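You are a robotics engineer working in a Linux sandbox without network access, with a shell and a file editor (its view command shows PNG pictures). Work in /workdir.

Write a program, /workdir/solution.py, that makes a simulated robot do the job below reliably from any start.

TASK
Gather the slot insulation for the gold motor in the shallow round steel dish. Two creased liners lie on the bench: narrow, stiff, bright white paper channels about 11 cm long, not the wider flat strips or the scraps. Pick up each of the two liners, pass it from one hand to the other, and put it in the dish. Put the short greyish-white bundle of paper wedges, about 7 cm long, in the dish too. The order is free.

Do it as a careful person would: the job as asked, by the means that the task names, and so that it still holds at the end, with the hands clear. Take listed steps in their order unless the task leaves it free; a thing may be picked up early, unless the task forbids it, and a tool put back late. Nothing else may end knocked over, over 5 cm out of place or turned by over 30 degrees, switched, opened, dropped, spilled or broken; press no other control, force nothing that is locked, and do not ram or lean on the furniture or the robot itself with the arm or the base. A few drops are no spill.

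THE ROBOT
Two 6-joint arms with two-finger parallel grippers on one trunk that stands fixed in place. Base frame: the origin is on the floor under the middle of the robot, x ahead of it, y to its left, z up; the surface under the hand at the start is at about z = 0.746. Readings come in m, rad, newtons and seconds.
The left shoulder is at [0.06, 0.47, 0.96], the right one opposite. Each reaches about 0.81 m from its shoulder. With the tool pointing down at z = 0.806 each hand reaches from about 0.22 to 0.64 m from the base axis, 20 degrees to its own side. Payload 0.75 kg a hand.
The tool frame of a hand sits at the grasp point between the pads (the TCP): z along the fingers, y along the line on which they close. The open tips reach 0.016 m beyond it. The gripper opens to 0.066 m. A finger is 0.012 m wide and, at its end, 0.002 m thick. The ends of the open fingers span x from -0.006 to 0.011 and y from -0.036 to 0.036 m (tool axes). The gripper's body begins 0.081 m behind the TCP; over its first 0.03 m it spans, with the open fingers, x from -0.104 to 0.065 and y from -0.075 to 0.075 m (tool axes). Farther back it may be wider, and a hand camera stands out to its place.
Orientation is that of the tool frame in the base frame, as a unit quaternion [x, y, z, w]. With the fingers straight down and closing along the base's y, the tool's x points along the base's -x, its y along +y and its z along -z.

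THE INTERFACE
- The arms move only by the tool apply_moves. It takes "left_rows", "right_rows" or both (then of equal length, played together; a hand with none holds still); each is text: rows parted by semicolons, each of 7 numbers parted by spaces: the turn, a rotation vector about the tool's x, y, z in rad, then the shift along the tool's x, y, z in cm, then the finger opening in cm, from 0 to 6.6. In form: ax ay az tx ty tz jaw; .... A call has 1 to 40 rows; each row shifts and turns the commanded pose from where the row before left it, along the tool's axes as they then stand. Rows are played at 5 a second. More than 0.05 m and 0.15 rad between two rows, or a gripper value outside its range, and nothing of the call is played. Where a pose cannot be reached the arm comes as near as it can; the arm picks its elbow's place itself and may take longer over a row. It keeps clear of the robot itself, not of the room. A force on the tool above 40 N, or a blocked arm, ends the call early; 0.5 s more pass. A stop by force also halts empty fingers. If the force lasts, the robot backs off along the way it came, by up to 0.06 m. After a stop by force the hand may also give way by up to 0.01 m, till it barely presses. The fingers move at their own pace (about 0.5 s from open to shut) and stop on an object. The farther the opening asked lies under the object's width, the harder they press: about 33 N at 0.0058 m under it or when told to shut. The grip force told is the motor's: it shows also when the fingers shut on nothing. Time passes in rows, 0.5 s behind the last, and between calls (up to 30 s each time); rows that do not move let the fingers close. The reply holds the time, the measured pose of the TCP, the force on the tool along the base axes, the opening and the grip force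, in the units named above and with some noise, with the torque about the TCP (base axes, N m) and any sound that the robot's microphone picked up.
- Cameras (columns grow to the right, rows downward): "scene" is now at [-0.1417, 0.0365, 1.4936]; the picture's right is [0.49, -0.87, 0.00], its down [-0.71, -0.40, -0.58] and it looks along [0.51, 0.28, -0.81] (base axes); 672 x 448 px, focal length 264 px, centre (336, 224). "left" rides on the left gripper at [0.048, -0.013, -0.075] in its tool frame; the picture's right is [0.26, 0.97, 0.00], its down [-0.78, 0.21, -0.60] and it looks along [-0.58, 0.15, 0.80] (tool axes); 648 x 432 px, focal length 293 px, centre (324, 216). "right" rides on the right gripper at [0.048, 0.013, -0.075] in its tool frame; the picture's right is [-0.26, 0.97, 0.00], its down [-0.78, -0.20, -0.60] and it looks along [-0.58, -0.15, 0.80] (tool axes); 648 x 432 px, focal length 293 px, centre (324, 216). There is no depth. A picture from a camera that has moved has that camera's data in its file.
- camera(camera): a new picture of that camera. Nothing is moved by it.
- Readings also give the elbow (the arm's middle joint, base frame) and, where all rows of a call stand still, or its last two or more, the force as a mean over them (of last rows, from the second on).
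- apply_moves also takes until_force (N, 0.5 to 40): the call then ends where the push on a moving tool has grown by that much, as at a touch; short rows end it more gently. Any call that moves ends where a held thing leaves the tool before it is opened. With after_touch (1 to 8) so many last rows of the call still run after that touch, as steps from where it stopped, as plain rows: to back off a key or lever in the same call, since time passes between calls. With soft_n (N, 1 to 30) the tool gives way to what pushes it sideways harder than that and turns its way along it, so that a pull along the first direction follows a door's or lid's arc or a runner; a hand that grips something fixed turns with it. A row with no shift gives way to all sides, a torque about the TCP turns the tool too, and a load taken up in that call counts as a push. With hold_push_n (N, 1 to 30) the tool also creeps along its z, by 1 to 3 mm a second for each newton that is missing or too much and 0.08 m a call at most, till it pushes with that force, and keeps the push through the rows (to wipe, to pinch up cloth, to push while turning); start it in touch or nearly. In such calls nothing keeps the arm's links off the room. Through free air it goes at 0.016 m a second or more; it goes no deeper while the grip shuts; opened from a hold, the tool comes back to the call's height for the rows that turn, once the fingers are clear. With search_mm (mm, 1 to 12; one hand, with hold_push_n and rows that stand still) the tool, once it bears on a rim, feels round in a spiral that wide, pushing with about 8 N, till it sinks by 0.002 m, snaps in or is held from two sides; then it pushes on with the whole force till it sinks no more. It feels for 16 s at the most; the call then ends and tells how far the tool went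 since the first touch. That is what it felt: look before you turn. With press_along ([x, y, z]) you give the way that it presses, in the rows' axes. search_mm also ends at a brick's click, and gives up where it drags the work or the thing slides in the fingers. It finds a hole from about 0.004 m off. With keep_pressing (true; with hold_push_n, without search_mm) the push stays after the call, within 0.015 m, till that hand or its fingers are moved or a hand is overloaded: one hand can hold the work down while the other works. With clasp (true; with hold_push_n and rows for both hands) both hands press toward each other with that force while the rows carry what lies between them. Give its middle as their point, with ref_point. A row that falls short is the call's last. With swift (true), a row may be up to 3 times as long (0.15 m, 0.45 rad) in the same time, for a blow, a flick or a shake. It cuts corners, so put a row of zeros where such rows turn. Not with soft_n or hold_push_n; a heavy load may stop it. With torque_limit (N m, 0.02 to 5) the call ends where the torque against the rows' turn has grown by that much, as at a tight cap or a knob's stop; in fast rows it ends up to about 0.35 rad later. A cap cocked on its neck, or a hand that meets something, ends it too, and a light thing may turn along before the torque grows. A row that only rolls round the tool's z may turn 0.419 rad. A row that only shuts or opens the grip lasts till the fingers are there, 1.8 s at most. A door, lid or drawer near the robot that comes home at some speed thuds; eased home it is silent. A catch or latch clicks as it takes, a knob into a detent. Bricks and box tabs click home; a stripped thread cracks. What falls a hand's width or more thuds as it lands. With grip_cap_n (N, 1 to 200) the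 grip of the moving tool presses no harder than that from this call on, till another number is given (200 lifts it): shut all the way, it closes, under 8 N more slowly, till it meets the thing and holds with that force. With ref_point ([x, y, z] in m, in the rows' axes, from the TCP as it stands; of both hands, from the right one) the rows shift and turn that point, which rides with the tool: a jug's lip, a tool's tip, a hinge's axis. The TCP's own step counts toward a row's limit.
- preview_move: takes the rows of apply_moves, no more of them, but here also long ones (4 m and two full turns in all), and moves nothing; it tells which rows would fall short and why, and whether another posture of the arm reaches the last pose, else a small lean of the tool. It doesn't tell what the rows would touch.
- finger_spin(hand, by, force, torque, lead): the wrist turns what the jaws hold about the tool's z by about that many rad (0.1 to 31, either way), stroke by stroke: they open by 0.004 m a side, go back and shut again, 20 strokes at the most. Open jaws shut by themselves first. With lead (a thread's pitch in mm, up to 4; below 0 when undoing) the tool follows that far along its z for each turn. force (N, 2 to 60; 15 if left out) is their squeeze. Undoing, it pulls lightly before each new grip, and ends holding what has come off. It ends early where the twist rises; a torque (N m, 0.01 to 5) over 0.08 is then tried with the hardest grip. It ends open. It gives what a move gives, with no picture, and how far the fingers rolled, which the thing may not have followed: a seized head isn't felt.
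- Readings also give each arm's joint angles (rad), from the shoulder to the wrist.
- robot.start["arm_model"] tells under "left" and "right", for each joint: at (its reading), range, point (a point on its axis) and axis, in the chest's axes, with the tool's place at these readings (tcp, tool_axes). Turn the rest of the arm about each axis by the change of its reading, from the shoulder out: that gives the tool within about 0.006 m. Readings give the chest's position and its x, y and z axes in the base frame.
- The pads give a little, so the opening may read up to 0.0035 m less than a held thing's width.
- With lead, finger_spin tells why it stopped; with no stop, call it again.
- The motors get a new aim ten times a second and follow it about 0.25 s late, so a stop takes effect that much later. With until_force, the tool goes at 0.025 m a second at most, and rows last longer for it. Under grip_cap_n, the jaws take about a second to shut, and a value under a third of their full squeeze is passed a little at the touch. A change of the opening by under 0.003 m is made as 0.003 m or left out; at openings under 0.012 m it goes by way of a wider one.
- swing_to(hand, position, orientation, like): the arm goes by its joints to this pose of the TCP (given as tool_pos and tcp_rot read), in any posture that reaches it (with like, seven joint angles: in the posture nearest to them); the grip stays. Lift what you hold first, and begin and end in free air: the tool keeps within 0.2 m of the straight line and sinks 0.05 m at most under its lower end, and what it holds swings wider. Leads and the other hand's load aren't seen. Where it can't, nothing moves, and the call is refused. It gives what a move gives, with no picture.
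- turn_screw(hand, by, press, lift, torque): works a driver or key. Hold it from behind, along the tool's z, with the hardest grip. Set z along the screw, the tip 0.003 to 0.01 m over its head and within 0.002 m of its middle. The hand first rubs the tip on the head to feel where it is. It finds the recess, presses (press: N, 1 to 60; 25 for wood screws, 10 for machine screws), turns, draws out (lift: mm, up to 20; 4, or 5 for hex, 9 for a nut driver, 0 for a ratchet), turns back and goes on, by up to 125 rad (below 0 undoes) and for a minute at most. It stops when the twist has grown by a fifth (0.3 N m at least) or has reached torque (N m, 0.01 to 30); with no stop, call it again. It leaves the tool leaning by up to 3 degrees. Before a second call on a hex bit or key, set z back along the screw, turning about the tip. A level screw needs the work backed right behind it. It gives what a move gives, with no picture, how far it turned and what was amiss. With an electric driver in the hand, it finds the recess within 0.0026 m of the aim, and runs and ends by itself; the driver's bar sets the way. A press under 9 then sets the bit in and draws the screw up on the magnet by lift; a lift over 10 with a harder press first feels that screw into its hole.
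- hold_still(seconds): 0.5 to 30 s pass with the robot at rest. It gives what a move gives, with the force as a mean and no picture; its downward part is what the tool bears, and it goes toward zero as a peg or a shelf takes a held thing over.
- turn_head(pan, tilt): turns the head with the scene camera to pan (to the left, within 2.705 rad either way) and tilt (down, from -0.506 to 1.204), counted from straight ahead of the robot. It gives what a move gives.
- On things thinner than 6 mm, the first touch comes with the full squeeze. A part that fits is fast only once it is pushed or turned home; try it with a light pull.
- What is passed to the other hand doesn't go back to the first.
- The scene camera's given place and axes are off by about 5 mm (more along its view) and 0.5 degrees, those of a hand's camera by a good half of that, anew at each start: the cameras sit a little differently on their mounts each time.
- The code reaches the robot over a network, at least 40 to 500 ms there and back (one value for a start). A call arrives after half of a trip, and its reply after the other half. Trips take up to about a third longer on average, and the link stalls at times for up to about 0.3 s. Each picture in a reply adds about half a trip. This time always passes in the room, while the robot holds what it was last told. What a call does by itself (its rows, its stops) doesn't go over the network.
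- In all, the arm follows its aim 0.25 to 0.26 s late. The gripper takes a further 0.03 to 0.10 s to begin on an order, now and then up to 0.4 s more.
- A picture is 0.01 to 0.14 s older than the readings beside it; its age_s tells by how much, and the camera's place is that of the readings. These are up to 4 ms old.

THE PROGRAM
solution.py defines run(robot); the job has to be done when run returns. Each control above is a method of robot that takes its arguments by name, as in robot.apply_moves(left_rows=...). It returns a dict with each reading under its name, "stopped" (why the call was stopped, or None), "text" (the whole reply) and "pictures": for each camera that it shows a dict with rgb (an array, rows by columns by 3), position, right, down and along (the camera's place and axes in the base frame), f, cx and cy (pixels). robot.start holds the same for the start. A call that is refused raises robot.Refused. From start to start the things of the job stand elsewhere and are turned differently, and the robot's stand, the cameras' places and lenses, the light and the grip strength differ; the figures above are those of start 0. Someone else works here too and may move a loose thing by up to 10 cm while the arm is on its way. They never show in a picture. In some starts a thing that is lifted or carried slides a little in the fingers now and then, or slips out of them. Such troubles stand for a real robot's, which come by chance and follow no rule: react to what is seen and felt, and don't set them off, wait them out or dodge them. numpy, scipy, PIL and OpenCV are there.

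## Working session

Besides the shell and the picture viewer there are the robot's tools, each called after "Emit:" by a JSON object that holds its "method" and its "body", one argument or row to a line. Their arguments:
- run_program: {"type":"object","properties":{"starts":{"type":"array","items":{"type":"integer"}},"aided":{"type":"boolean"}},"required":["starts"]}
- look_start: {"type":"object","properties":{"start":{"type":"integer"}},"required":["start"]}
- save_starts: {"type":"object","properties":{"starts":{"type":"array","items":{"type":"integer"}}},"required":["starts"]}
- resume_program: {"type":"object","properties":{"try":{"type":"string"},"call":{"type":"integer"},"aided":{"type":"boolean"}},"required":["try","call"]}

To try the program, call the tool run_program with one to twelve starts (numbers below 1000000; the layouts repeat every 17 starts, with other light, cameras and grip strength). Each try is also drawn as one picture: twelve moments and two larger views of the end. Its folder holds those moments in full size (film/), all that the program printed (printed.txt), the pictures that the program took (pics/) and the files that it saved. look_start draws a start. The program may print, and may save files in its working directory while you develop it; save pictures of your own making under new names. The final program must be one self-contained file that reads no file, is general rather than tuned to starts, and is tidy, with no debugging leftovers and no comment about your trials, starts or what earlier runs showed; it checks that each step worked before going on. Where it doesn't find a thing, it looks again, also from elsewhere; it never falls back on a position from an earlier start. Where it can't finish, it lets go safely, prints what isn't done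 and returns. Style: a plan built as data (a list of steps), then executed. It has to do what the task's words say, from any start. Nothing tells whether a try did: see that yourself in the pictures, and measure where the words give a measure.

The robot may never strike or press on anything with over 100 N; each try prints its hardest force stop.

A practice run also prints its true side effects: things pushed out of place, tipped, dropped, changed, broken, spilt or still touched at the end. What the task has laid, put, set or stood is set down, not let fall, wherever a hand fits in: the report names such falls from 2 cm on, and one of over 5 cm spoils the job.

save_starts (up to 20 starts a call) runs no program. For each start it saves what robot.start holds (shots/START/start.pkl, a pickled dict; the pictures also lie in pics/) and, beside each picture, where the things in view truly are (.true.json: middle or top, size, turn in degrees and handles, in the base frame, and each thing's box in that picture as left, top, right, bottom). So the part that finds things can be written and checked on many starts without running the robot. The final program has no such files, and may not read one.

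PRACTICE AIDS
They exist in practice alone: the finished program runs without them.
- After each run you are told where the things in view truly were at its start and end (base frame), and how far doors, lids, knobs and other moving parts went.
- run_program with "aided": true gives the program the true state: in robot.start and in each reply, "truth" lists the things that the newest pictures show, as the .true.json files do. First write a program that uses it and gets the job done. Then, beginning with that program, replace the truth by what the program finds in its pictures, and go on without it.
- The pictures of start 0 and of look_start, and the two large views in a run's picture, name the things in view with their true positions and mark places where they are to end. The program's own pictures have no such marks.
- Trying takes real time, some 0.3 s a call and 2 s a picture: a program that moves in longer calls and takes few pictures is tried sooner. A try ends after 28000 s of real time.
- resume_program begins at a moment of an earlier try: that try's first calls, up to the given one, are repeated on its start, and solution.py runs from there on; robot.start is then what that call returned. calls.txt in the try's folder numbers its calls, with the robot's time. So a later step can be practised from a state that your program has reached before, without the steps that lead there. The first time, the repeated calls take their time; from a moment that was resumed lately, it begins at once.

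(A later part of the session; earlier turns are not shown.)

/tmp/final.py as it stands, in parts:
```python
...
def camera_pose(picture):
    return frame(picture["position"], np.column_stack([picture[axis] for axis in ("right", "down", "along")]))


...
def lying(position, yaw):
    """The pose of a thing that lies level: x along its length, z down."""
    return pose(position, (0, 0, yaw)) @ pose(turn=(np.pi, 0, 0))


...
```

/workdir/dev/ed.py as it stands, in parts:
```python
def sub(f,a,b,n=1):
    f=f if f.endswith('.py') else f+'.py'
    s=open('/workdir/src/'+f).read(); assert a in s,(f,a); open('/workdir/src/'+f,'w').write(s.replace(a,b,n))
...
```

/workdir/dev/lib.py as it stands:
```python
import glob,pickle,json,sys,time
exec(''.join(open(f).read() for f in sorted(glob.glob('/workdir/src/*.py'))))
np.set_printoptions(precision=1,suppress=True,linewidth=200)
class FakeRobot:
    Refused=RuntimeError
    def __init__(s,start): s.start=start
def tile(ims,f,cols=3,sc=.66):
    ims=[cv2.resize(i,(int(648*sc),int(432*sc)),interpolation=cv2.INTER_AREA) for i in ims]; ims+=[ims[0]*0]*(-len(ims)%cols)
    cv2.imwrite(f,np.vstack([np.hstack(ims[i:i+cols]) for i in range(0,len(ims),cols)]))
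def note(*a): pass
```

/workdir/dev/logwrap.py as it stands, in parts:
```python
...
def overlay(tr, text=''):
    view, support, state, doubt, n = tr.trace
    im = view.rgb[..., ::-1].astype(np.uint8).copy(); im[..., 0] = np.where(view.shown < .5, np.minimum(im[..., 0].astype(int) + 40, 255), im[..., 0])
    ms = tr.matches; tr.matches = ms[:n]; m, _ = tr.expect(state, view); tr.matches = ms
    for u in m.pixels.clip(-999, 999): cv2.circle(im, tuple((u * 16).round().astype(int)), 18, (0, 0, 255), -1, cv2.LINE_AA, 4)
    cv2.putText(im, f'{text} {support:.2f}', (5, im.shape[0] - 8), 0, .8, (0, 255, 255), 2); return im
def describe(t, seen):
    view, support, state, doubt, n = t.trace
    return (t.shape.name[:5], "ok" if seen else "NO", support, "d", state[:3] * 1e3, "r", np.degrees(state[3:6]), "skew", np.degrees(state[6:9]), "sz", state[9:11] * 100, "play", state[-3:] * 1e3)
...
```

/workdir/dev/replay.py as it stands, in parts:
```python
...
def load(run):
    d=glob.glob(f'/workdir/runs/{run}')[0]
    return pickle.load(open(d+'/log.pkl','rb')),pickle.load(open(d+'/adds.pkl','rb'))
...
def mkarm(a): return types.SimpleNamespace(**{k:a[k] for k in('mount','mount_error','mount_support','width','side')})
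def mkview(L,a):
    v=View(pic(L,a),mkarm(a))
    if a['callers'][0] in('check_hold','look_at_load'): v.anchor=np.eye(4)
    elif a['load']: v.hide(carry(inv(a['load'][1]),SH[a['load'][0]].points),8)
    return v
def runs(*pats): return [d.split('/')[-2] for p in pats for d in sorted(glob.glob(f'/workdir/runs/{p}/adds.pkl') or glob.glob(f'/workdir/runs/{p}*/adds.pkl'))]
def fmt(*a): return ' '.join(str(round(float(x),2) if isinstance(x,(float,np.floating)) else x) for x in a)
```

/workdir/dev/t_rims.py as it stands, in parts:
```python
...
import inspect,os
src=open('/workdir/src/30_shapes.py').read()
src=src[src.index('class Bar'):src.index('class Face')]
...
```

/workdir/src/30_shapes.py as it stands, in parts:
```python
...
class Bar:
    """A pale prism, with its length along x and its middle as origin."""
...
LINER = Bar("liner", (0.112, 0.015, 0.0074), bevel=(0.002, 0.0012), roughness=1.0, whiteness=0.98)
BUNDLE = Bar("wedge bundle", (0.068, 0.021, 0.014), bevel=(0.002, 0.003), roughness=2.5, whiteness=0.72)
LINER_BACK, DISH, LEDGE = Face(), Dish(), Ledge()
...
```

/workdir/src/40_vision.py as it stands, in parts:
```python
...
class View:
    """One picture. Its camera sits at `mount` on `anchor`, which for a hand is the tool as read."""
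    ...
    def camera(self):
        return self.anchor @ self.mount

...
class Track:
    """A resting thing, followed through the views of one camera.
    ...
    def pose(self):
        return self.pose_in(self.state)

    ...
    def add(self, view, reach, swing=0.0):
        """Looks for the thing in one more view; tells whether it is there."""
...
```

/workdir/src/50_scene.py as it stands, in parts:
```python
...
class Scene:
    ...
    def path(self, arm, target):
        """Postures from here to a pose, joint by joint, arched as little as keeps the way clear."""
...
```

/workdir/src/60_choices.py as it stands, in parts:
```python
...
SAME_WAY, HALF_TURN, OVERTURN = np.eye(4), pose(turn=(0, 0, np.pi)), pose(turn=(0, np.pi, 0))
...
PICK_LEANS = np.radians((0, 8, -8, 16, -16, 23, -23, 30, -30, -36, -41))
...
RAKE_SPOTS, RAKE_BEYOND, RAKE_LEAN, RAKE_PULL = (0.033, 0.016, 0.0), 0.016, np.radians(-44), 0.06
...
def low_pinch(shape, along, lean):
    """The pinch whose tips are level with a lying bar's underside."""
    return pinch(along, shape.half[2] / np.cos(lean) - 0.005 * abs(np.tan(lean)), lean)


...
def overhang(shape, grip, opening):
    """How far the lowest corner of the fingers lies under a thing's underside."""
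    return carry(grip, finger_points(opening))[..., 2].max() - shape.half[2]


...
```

```bash
cd /workdir && cat dev/replay.py; cat > dev/t_065.py <<'E'
from replay import *
from PIL import Image
L,A=load('066_start560518')
def P(n,side='left',run='065_start560518'):
    f=f'/workdir/runs/{run}/pics/{n:03}_{side}'; p=json.load(open(f+'.json')); p['rgb']=np.array(Image.open(f+'.png').convert('RGB')); return p
if __name__=='__main__':
    ims=[]
    for rd in 0.07,0.12,0.2:
        t=Track(LINER_BACK,A[15]['guess'],(0.02,)*3,(rd,0.07,0.07))
        for n,a in zip((91,94,96),A[15:18]):
            v=View(P(n),mkarm(a)); s=t.add(v,*a['args'][0]); print(fmt(*describe(t,s))); ims.append(overlay(t,str(n)))
    tile(ims,'pics/v.png',3,.9)
E
python3 dev/t_065.py
```

```text
from lib import *
import types
_w=open('/workdir/dev/logwrap.py').read()
exec(_w[_w.index('def overlay'):_w.index('_vinit =')])
SH={s.name:s for s in(LINER,BUNDLE,DISH)}
def load(run):
    d=glob.glob(f'/workdir/runs/{run}')[0]
    return pickle.load(open(d+'/log.pkl','rb')),pickle.load(open(d+'/adds.pkl','rb'))
def pic(L,a): return L[a['call']][2]['pictures'][a['side']]
def mkarm(a): return types.SimpleNamespace(**{k:a[k] for k in('mount','mount_error','mount_support','width','side')})
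def mkview(L,a):
    v=View(pic(L,a),mkarm(a))
    if a['callers'][0] in('check_hold','look_at_load'): v.anchor=np.eye(4)
    elif a['load']: v.hide(carry(inv(a['load'][1]),SH[a['load'][0]].points),8)
    return v
def runs(*pats): return [d.split('/')[-2] for p in pats for d in sorted(glob.glob(f'/workdir/runs/{p}/adds.pkl') or glob.glob(f'/workdir/runs/{p}*/adds.pkl'))]
def fmt(*a): return ' '.join(str(round(float(x),2) if isinstance(x,(float,np.floating)) else x) for x in a)
liner ok 0.69 d [ 28.9   1.4 -35.9] r [ -4.    3.7 -11.6] skew [ 4.9 -1.3  5.9] sz [ 0. -9.] play [ 0.1 -0.1 -0. ]
liner NO 0.41 d [ 30.7  -7.5 -41.1] r [ -3.5   6.4 -16.1] skew [7.6 0.8 0.1] sz [ 0.1 -4.5] play [-0.8 -0.5 -0.4]
liner NO 0.44 d [ 20.3  19.8 -37.3] r [ -7.    1.5 -10.9] skew [ 3.6 -5.9  6.2] sz [ -0.  -14.6] play [ 0.4 -0.1  0.5]
liner ok 0.67 d [ 18.7  11.8 -36.8] r [-10.9   5.5 -11.2] skew [ 4.6 -1.8  5.7] sz [ 0.  -7.4] play [ 0.  -0.1  0. ]
liner NO 0.4 d [ 38.1 -18.2 -36.2] r [ -5.8   6.  -13.7] skew [7.4 2.1 3.3] sz [ 0.  -0.4] play [-0.5 -0.3 -0.7]
liner NO 0.42 d [ 15.5  24.  -36.7] r [-11.    1.7 -10.2] skew [ 2.7 -6.3  7.5] sz [ -0.  -13.3] play [ 0.4 -0.   0.6]
liner ok 0.67 d [ 22.2   8.8 -36.4] r [-21.2   6.3 -12.2] skew [ 4.4 -1.6  6.7] sz [ 0.  -6.2] play [ 0.1 -0.1  0. ]
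liner NO 0.39 d [ 32.4  -9.4 -38. ] r [-16.    8.3 -15.9] skew [8.  1.2 2. ] sz [ 0.1 -2. ] play [-0.6 -0.5 -0.6]
liner NO 0.46 d [ 34.5  -9.1 -36.7] r [-20.2   5.9 -14.5] skew [4.3 0.8 6. ] sz [ 0.  -2.4] play [-0.2 -0.1 -0.1]
```

View /workdir/pics/v.png

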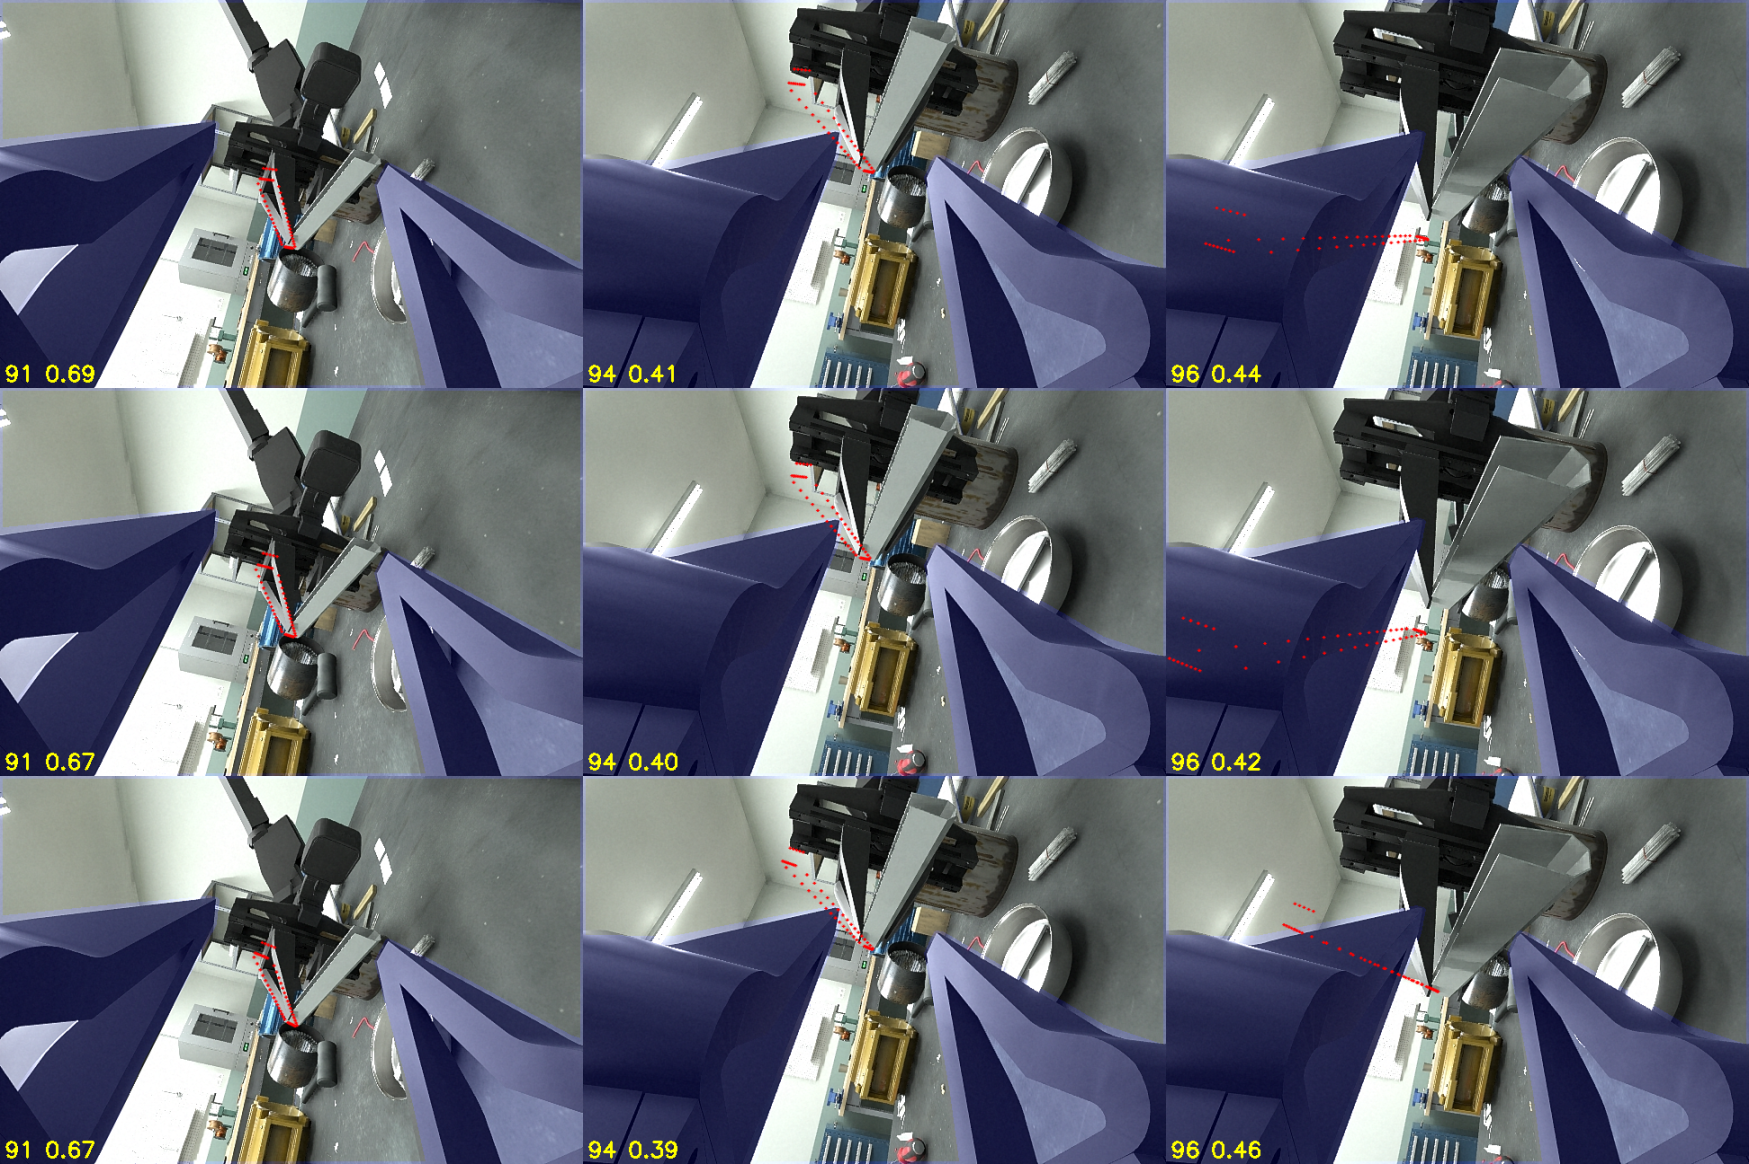

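```bash
cd /workdir && cat > dev/t_065.py <<'E'
from replay import *
from PIL import Image
L,A=load('066_start560518')
def P(n,side='left',run='065_start560518'):
    f=f'/workdir/runs/{run}/pics/{n:03}_{side}'; p=json.load(open(f+'.json')); p['rgb']=np.array(Image.open(f+'.png').convert('RGB')); return p
tool=camera_pose(P(92,'right','069_start560518'))@inv(A[14]['mount'])
guess=tool@inv(low_pinch(LINER,.039,np.radians(-16)))@OVERTURN
if __name__=='__main__':
    ims=[]
    for rd in 0.07,0.12,0.2:
        t=Track(LINER_BACK,guess,(0.02,)*3,(rd,0.07,0.07))
        for n,a in zip((91,94,96),A[15:18]):
            v=View(P(n),mkarm(a)); s=t.add(v,*a['args'][0]); print(fmt(*describe(t,s))); ims.append(overlay(t,str(n)))
    tile(ims,'pics/v.png',3,.9)
E
python3 dev/t_065.py
```

```text
liner ok 0.94 d [  4.4   8.  -32.4] r [-0.6 -1.5  3.6] skew [ 0.4  1.  -1.3] sz [ 0.  -2.3] play [ 0.  -0.1  0. ]
liner ok 0.8 d [  2.5   1.6 -32.1] r [-0.6  0.3  3.7] skew [ 2.2  3.6 -2.3] sz [ 0.  -2.5] play [-0.7  0.2 -0.3]
liner ok 0.61 d [  3.5   4.9 -31.2] r [-1.3 -1.   3.9] skew [ 2.2  1.7 -1.8] sz [-0.  -3.9] play [0.7 0.5 0.3]
liner ok 0.94 d [  4.5   7.9 -32.5] r [-1.1 -1.6  3.6] skew [ 0.3  1.  -1.2] sz [ 0.  -2.5] play [ 0.  -0.1  0. ]
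liner ok 0.79 d [  2.5   1.4 -32.2] r [-1.   0.3  3.6] skew [ 2.1  3.7 -2.3] sz [ 0.  -2.7] play [-0.7  0.2 -0.4]
liner ok 0.61 d [  3.5   4.9 -31.2] r [-1.6 -1.1  3.8] skew [ 2.2  1.7 -1.8] sz [ 0.  -4.2] play [0.7 0.5 0.3]
liner ok 0.94 d [  4.7   7.8 -32.7] r [-1.  -1.6  3.7] skew [ 0.2  1.1 -1.2] sz [ 0.  -2.2] play [ 0.  -0.1  0. ]
liner ok 0.8 d [  2.5   1.4 -32.1] r [-0.3  0.3  3.7] skew [ 2.3  3.7 -2.3] sz [ 0.  -2.3] play [-0.7  0.2 -0.4]
liner ok 0.61 d [  3.5   4.9 -31.2] r [-1.5 -1.   3.9] skew [ 2.1  1.7 -1.7] sz [-0.  -4.1] play [0.7 0.5 0.3]
```

View /workdir/pics/v.png

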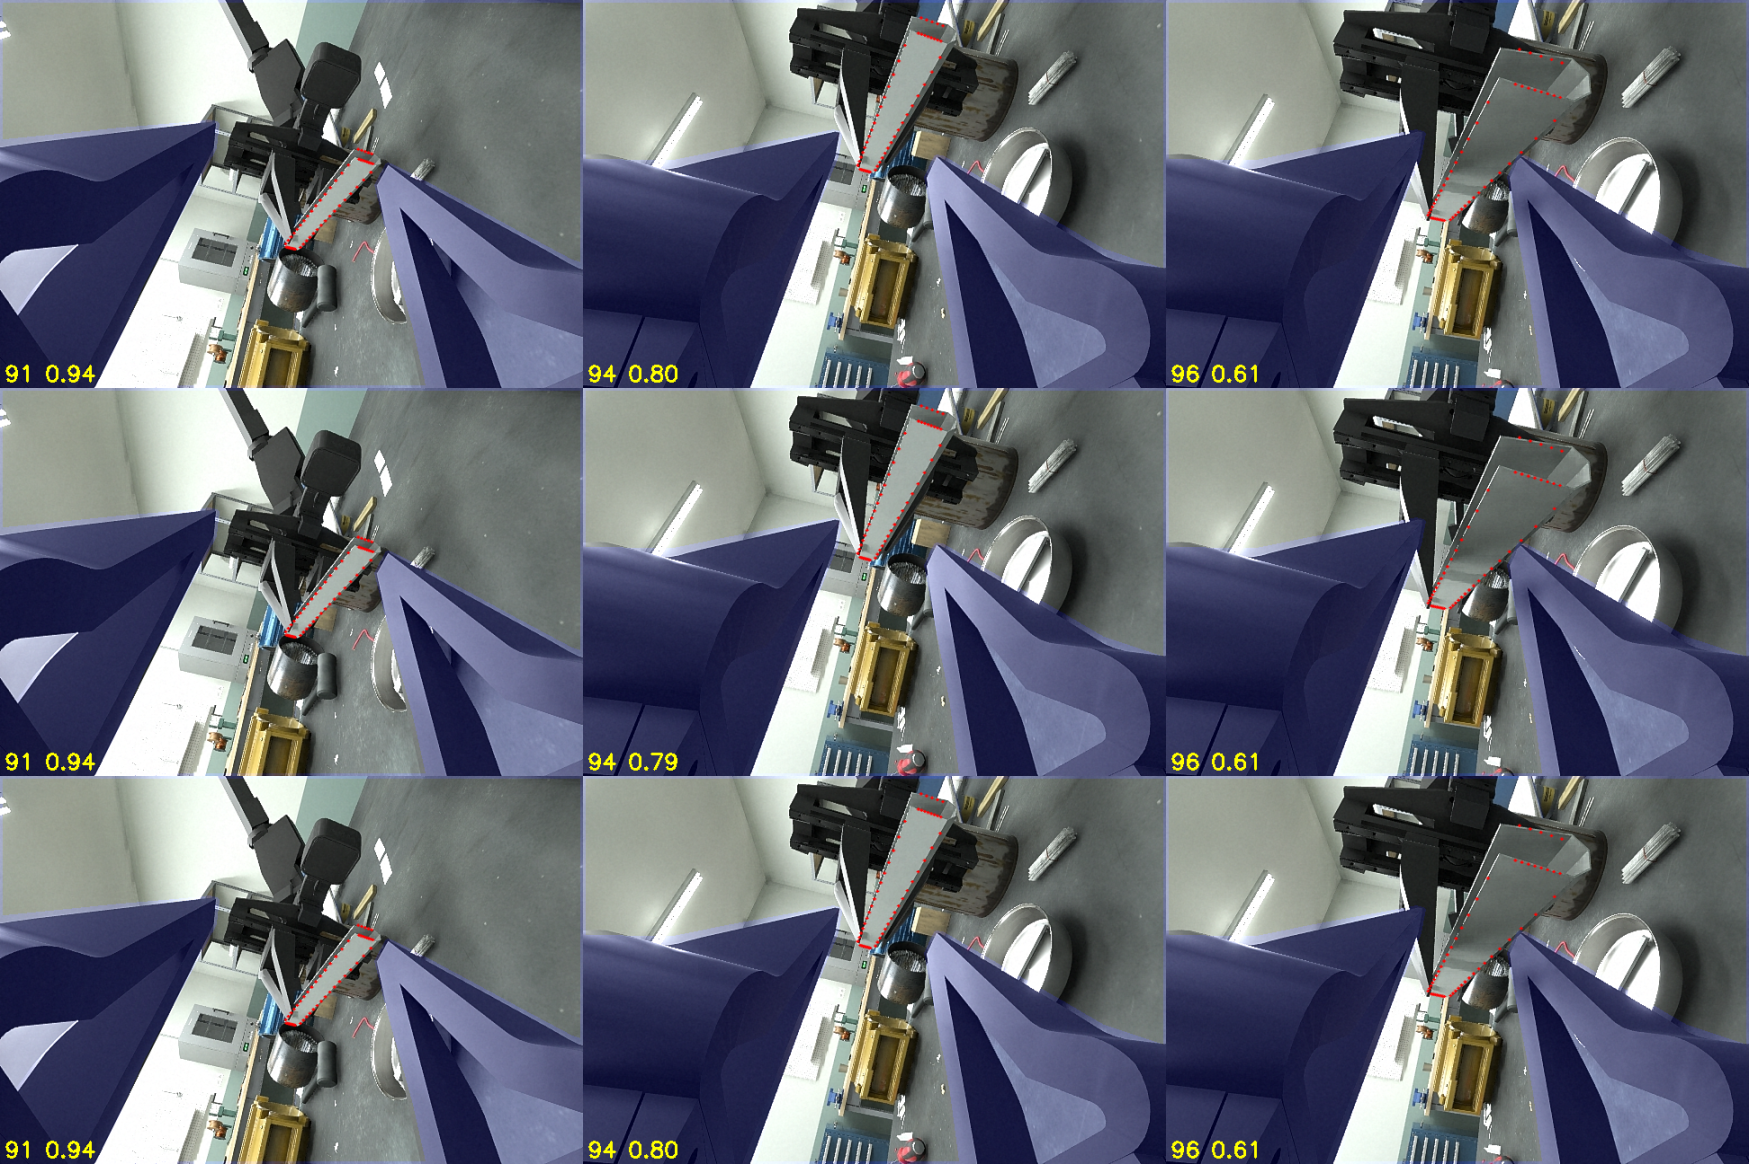

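```bash
cd /workdir && cat > solution.py <<'E'
def run(robot):
    s = robot.start
    print(s['time_s'], s['right_grip_width'], s['right_grip_force'], s['right_tool_pos'], s['right_tcp_rot'], s['right_joint angles'])
    robot.camera(camera='right')
E
```

```text
(no output)
```

Emit:
{"method": "resume_program", "body": {
  "try": "065_start560518",
  "call": 92
}}

```text
start 560518: the program ran to its end; ended at 222 s after 1 calls; force stops 0; side effects: liner is still touched; picture: runs/071_start560518/film.png
truly, at the start (base frame, m): creased slot liner middle [0.398, 0.083, 0.744], turned 101.0 degrees; steel parts dish middle [0.482, -0.049, 0.761], turned 80.0 degrees; creased slot liner middle [0.24, 0.034, 0.744], turned -138.0 degrees; short wedge bundle middle [0.417, -0.188, 0.747], turned 85.0 degrees; paper scrap middle [0.535, 0.167, 0.742], turned 85.0 degrees; open varnish can middle [0.552, -0.308, 0.825], turned 105.0 degrees; paper scrap middle [0.586, -0.118, 0.741], turned 85.0 degrees; red wire offcut middle [0.631, -0.174, 0.742], turned 85.0 degrees; paper offcut middle [0.608, -0.092, 0.741], its own corners [[0.595, -0.084, 0.74], [0.595, -0.1, 0.74], [0.621, -0.099, 0.74], [0.62, -0.083, 0.74]], 100% lying open; white wire offcut middle [0.516, -0.425, 0.742], turned 85.0 degrees; flat steel bar middle [0.577, -0.414, 0.746], turned 139.0 degrees; flat liner blank middle [0.401, -0.553, 0.741], its own corners [[0.425, -0.499, 0.74], [0.391, -0.495, 0.74], [0.377, -0.606, 0.74], [0.41, -0.61, 0.741]], 100% lying open
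truly, at the end (base frame, m): creased slot liner middle [0.487, -0.056, 0.757], turned 124.0 degrees; steel parts dish middle [0.482, -0.049, 0.761], turned 80.0 degrees; creased slot liner middle [0.285, 0.063, 0.952], turned -3.0 degrees; short wedge bundle middle [0.417, -0.188, 0.747], turned 85.0 degrees; paper offcut middle [0.608, -0.092, 0.741], its own corners [[0.595, -0.084, 0.74], [0.595, -0.1, 0.74], [0.621, -0.099, 0.74], [0.62, -0.083, 0.74]], 100% lying open; paper scrap middle [0.575, 0.357, 0.742], turned 85.0 degrees; red wire offcut middle [0.631, -0.174, 0.742], turned 85.0 degrees; open varnish can middle [0.552, -0.308, 0.825], turned 105.0 degrees
221.4 0.0139 13.9 [0.316, 0.0115, 0.9645] [0.687, -0.18, 0.175, -0.682] [1.093, 0.407, 0.0, 2.122, 0.037, -0.951, -1.588]
```

Emit:
{"method": "resume_program", "body": {
  "try": "065_start560518",
  "call": 100
}}

```text
start 560518: the program ran to its end; ended at 238 s after 1 calls; force stops 0; side effects: liner is still touched; picture: runs/072_start560518/film.png
truly, at the start (base frame, m): creased slot liner middle [0.398, 0.083, 0.744], turned 101.0 degrees; steel parts dish middle [0.482, -0.049, 0.761], turned 80.0 degrees; creased slot liner middle [0.24, 0.034, 0.744], turned -138.0 degrees; short wedge bundle middle [0.417, -0.188, 0.747], turned 85.0 degrees; paper scrap middle [0.535, 0.167, 0.742], turned 85.0 degrees; open varnish can middle [0.552, -0.308, 0.825], turned 105.0 degrees; paper scrap middle [0.586, -0.118, 0.741], turned 85.0 degrees; red wire offcut middle [0.631, -0.174, 0.742], turned 85.0 degrees; paper offcut middle [0.608, -0.092, 0.741], its own corners [[0.595, -0.084, 0.74], [0.595, -0.1, 0.74], [0.621, -0.099, 0.74], [0.62, -0.083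, 0.74]], 100% lying open; white wire offcut middle [0.516, -0.425, 0.742], turned 85.0 degrees; flat steel bar middle [0.577, -0.414, 0.746], turned 139.0 degrees; flat liner blank middle [0.401, -0.553, 0.741], its own corners [[0.425, -0.499, 0.74], [0.391, -0.495, 0.74], [0.377, -0.606, 0.74], [0.41, -0.61, 0.741]], 100% lying open
truly, at the end (base frame, m): creased slot liner middle [0.487, -0.056, 0.757], turned 124.0 degrees; steel parts dish middle [0.482, -0.049, 0.761], turned 80.0 degrees; creased slot liner middle [0.311, -0.058, 0.769], turned -172.0 degrees; short wedge bundle middle [0.417, -0.188, 0.747], turned 85.0 degrees; open varnish can middle [0.552, -0.308, 0.825], turned 105.0 degrees; red wire offcut middle [0.631, -0.174, 0.742], turned 85.0 degrees; flat steel bar middle [0.577, -0.414, 0.746], turned 139.0 degrees
238.1 0.0139 13.9 [0.3152, -0.0913, 0.7951] [0.702, -0.699, -0.095, -0.097] [0.906, 0.501, 0.0, 1.833, 0.29, 0.611, -0.892]
```

Emit:
{"method": "resume_program", "body": {
  "try": "065_start560518",
  "call": 112
}}

```text
start 560518: the program ran to its end; ended at 253 s after 1 calls; force stops 0; side effects: liner is still touched; picture: runs/073_start560518/film.png
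truly, at the start (base frame, m): creased slot liner middle [0.398, 0.083, 0.744], turned 101.0 degrees; steel parts dish middle [0.482, -0.049, 0.761], turned 80.0 degrees; creased slot liner middle [0.24, 0.034, 0.744], turned -138.0 degrees; short wedge bundle middle [0.417, -0.188, 0.747], turned 85.0 degrees; paper scrap middle [0.535, 0.167, 0.742], turned 85.0 degrees; open varnish can middle [0.552, -0.308, 0.825], turned 105.0 degrees; paper scrap middle [0.586, -0.118, 0.741], turned 85.0 degrees; red wire offcut middle [0.631, -0.174, 0.742], turned 85.0 degrees; paper offcut middle [0.608, -0.092, 0.741], its own corners [[0.595, -0.084, 0.74], [0.595, -0.1, 0.74], [0.621, -0.099, 0.74], [0.62, -0.083, 0.74]], 100% lying open; white wire offcut middle [0.516, -0.425, 0.742], turned 85.0 degrees; flat steel bar middle [0.577, -0.414, 0.746], turned 139.0 degrees; flat liner blank middle [0.401, -0.553, 0.741], its own corners [[0.425, -0.499, 0.74], [0.391, -0.495, 0.74], [0.377, -0.606, 0.74], [0.41, -0.61, 0.741]], 100% lying open
truly, at the end (base frame, m): creased slot liner middle [0.487, -0.056, 0.757], turned 124.0 degrees; steel parts dish middle [0.482, -0.049, 0.761], turned 80.0 degrees; creased slot liner middle [0.311, -0.054, 0.746], turned -175.0 degrees; short wedge bundle middle [0.417, -0.188, 0.747], turned 85.0 degrees; red wire offcut middle [0.631, -0.174, 0.742], turned 85.0 degrees; open varnish can middle [0.552, -0.308, 0.825], turned 105.0 degrees; flat steel bar middle [0.577, -0.414, 0.746], turned 139.0 degrees
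252.8 0.0139 27.6 [0.3159, -0.0897, 0.7621] [-0.698, 0.702, 0.097, 0.101] [0.906, 0.578, 0.0, 1.838, 0.339, 0.522, -0.935]
```

```bash
cd /workdir && cp bak/solution_final_065.py solution.py; python3 - <<'E'
import cv2,numpy as np,glob
n=sorted(glob.glob('runs/07[123]_*/pics/*right.png'))
ims=[cv2.resize(cv2.imread(x)[100:340,220:460],None,fx=2.2,fy=2.2,interpolation=cv2.INTER_CUBIC) for x in n]
for i,x in zip(ims,n): cv2.putText(i,x[5:8]+x[-14:],(5,20),0,0.7,(0,255,255),2)
cv2.imwrite('pics/v.png',np.hstack(ims))
E
```

```text
(no output)
```

View /workdir/pics/v.png

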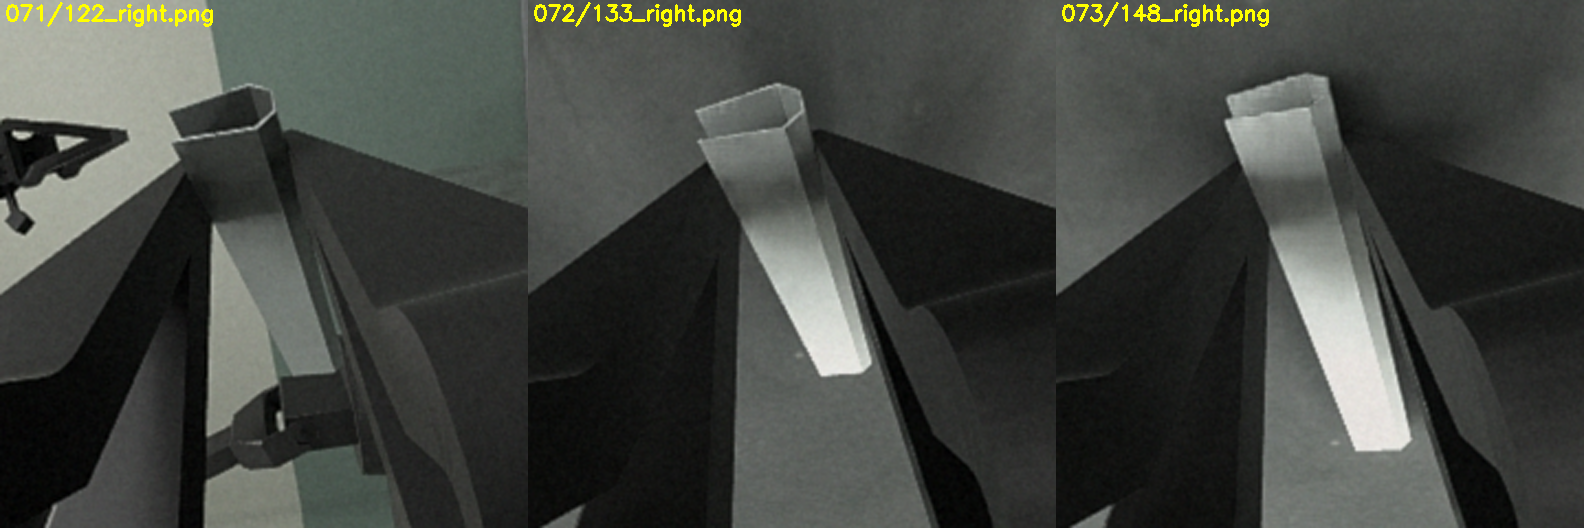

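```bash
cd /workdir && cat dev/t_take3.py dev/t_chan.py | head -70; nproc
```

```text
from replay import *
from multiprocessing import Pool
D=pickle.load(open('/tmp/takes.pkl','rb'))
def one(a):
    d,(br,sd)=D[a[0]],a[1]
    Face.breadths,Face.size_doubt=br,(.005,sd)
    t=Track(LINER_BACK,d['tk'][0]['guess'],(.02,)*3,(.07,)*3);sup=[]
    for x in d['tk']: t.add(mkview(d['L'],x),*((.012,.04) if t.matches else (.055,.2)));sup.append(t.support)
    th=Thing(LINER);take_hold(types.SimpleNamespace(holds=lambda s:True,side='',width=0,link=types.SimpleNamespace(readings={'_grip_force':0})),th,inv(t.pose)@d['closed']@t.skew)
    h=Track(LINER_BACK,inv(th.grip),(0.008, 0.0003, 0.003), (0.04, 0.08, 0.02),skew_doubt=.003);h.add(mkview(d['L'],d['hold']),.012)
    return [Q[:3,:3].T@(Q[:3,3]-d['true'])*1e3 for Q in(inv(th.grip),h.pose)],sup[:3]+[h.support]
if __name__=='__main__':
  for v in eval(sys.argv[1]):
    E,S=zip(*Pool(2).map(one,[(i,v) for i in range(len(D))]))
    print(v,len(E),'mean',np.mean(E,0).ravel(),'std',np.std(E,0).ravel(),'max',np.abs(E).max(0).ravel(),'support',np.mean(S,0)*100,np.min(S,0)*100)
from replay import *
import lib
from multiprocessing import Pool
T=pickle.load(open('/tmp/takes.pkl','rb'));TR=pickle.load(open('/tmp/truth.pkl','rb'))
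mode=sys.argv[1]
def par(g):
    along,y,depth=carry(g,FINGER_TIP);lean=np.arctan2(-g[2,0],g[2,2]);return np.array([along,depth,lean,y])
if mode=='far':
    def outline(self, eye):
        sides = [(x, y, -1) for y in (-1, 1) for x in np.linspace(-0.9, 0.9, 16)]
        walls = [(-1, -1), (1, -1)] + [(1, 1)] * int(eye[0] - self.half[0] > -0.3 * eye[2])
        ends = [(x, y, z) for x, z in walls for y in np.linspace(-0.6, 0.6, 8)]
        return (sides + ends) * self.half, np.repeat(np.eye(3)[:2], (32, len(ends)), axis=0), np.minimum(np.arange(32+len(ends)) // 16,2)
    Face.outline=outline
if mode.startswith('f5'):
    Face.half=np.array([0.114, 0.013, float(mode[3:])/1e4]) / 2
    def outline(self, eye):
        sides = [(x, y, -1) for y in (-1, 1) for x in np.linspace(-0.9, 0.9, 16)]
        walls = [(-1, -1, 8), (1, -1, 8)] + [(1, 1, 5)] * int(eye[0] - self.half[0] > -0.3 * eye[2])
        ends = [(x, y, z) for x, z, n in walls for y in np.linspace(-0.6, 0.6, n)]
        return (sides + ends) * self.half, np.repeat(np.eye(3)[:2], (32, len(ends)), axis=0), np.minimum(np.arange(32+len(ends)) // 16,2)
    Face.outline=outline
    Track.sized=lambda self,state,points: points*(1+state[[9,10,9]])
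def one(i):
    t=T[i];a=t['views'][0][1];t0=time.process_time()
    tr=Track(LINER_BACK,a['guess'],(0.02,)*3,(0.07,)*3);S=[];ims=[];G=[]
    V=[View(p,mkarm(a)) for p,a in t['views']]
    for v,(p,a) in zip(V,t['views']):
        s=tr.add(v,*a['args'][0]);S.append(tr.support*(1 if s else -1));ims.append(overlay(tr,str(i))[:300,160:490]);G.append(par(inv(tr.pose)@V[-1].anchor@tr.skew))
    cv2.imwrite(f'/tmp/{mode}{i}.jpg',np.hstack(ims))
    return np.array(S),np.array(G),tr.state[10],time.process_time()-t0
if __name__=='__main__':
    ids=list(map(int,sys.argv[2:])) or range(len(T))
    with Pool(2) as p:R=p.map(one,ids)
    if len(sys.argv)==2:pickle.dump(R,open(f'/tmp/{mode}.pkl','wb'))
    B=pickle.load(open('/tmp/old.pkl','rb'))
    print('support',np.percentile([r[0]*100 for r in R],[0,5,25,50],axis=0).T,'time',np.mean([r[3] for r in R]))
    for i,r in zip(ids,R):
        d=(r[1]-B[i][1][-1])*(1e3,1e3,57.3,1e3)
        if abs(d[-1,0])>4 or abs(d[-1,1])>2.5 or i in(0,68,188) or r[0].min()<.65 or len(ids)<50:print(i,T[i]['name'],r[0]*100,d[-1],'2nd',d[1,:2],'sz',round(r[2]*100),'held',(TR[i][2][:2]-TR[i][3][:2])*1e3)
2
```

```bash
cd /workdir && python3 - <<'E'
import glob,pickle,collections,numpy as np
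T=collections.defaultdict(list)
for f in sorted(glob.glob('runs/*/adds.pkl')):
    if int(f[5:8])<27: continue
    for i,a in enumerate(pickle.load(open(f,'rb'))):
        if set(a['callers'])&{'hand_over','face_offer'} and a['callers'][0]=='look': T[(f.split('/')[1],a['track'])].append(round(float(a['support']),2))
print(len(T))
for k,v in T.items():
    if min(v)<.72: print(k,v)
E
```

```text
218
('034_start3005', 4) [0.9, 0.69, 0.8]
('035_start4009', 15) [0.54]
('035_start4009', 16) [0.7, 0.56, 0.56]
('035_start4009', 19) [0.62, 0.42]
('035_start4009', 21) [0.68, 0.59, 0.48]
('035_start4009', 24) [0.73, 0.51]
('035_start4009', 26) [0.6, 0.43]
('035_start4009', 28) [0.63, 0.45]
('035_start4009', 30) [0.56, 0.79, 0.38]
('035_start4009', 33) [0.45]
('035_start4009', 34) [0.71, 0.42]
('035_start4009', 36) [0.57, 0.4]
('035_start4009', 38) [0.58, 0.53]
('036_start4009', 15) [0.64, 0.46]
('036_start4009', 17) [0.6]
('036_start4009', 18) [0.69, 0.47]
('038_start743993', 15) [0.95, 0.93, 0.69]
```

```bash
cd /workdir && cat dev/ed.py; python3 - <<'E'
import sys; sys.path.insert(0,'dev')
from lib import *
for sh in LINER,BUNDLE:
  print([round(overhang(sh,low_pinch(sh,.039,l),.029)*1e3,2) for l in PICK_LEANS])
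print(overhang(LINER,low_pinch(LINER,0,RAKE_LEAN),0))
for c in 6,12: print([round(overhang(LINER,pose(turn=(np.radians(c),0,0))@low_pinch(LINER,.039,0),o)*1e3,2) for o in (.029,.018,.015)])
E
```

```text
def sub(f,a,b,n=1):
    f=f if f.endswith('.py') else f+'.py'
    s=open('/workdir/src/'+f).read(); assert a in s,(f,a); open('/workdir/src/'+f,'w').write(s.replace(a,b,n))
def func(f,name,new):
    import re; f=f if f.endswith('.py') else f+'.py'
    s=open('/workdir/src/'+f).read(); m=re.search(rf'^(def|class) {name}\b.*?(?=^\S|\Z)',s,re.S|re.M); assert m,name
    open('/workdir/src/'+f,'w').write(s[:m.start()]+(new.strip('\n')+'\n\n\n' if new else '')+s[m.end():])
[np.float64(0.0), np.float64(0.0), np.float64(0.0), np.float64(0.0), np.float64(-0.0), np.float64(0.0), np.float64(-0.0), np.float64(0.0), np.float64(-0.0), np.float64(-0.0), np.float64(0.0)]
[np.float64(-0.0), np.float64(-0.0), np.float64(-0.0), np.float64(0.0), np.float64(-0.0), np.float64(0.0), np.float64(-0.0), np.float64(0.0), np.float64(-0.0), np.float64(-0.0), np.float64(0.0)]
0.0
[np.float64(1.76), np.float64(1.18), np.float64(1.03)]
[np.float64(3.45), np.float64(2.31), np.float64(2.0)]
```

```bash
cd /workdir && python3 - <<'E'
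import sys; sys.path.insert(0,'dev')
from ed import *
sub('30_shapes','BUNDLE = Bar(','LINER_ON_EDGE = Bar("liner", (0.112, 0.0074, 0.015), bevel=(0.0012, 0.002), roughness=1.0, whiteness=0.98)\nBUNDLE = Bar(')
E
cat > dev/t_edge.py <<'E'
from t_065 import *
from multiprocessing import Pool
def both(v,guess):
    o=[];ims=[]
    for sh in LINER,LINER_ON_EDGE:
        t=Track(sh,guess,(0.02, 0.02, 0.012), (0.03, 0.025, 0.1));s=t.add(v,.055,.2);o.append(round(t.support*(1 if s else -1),2));ims.append(overlay(t))
    return o,ims
def one(r):
    L,A=load(r);o=[]
    for i,a in enumerate(A):
        if a['track']==i and a['shape']=='liner' and 'hover' in a['callers']: o.append((r,i,both(mkview(L,a),a['guess'])[0]))
    return o
if __name__=='__main__':
    ims=[]
    for n in 150,162,174,189:
        o,i=both(View(P(n),mkarm(A[15])),lying((.308,-.054,.747),np.radians(95)));print(n,o);ims+=[x[0:280,130:550] for x in i]
    tile(ims,'pics/v.png',4,.7)
    if len(sys.argv)>1:
        R=sum(Pool(2).map(one,runs(*sys.argv[1:])),[])
        S=np.array([r[2] for r in R]);print(len(S),np.percentile(np.abs(S)*100,[0,5,50,95,100],axis=0).T)
        for r in R:
            if r[2][0]<.86 or r[2][1]>.75: print(r)
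E
time python3 dev/t_edge.py 047 050 058 064
```

```text
150 [np.float64(-0.44), np.float64(0.84)]
162 [np.float64(-0.45), np.float64(0.81)]
174 [np.float64(0.57), np.float64(0.99)]
189 [np.float64(-0.49), np.float64(0.82)]
81 [[ 86.  88.  93.  99. 100.]
 [ 31.  43.  52.  62.  82.]]
('047_start10009', 30, [np.float64(0.97), np.float64(0.82)])
real	1m32.685s
user	2m51.415s
sys	0m1.435s
```

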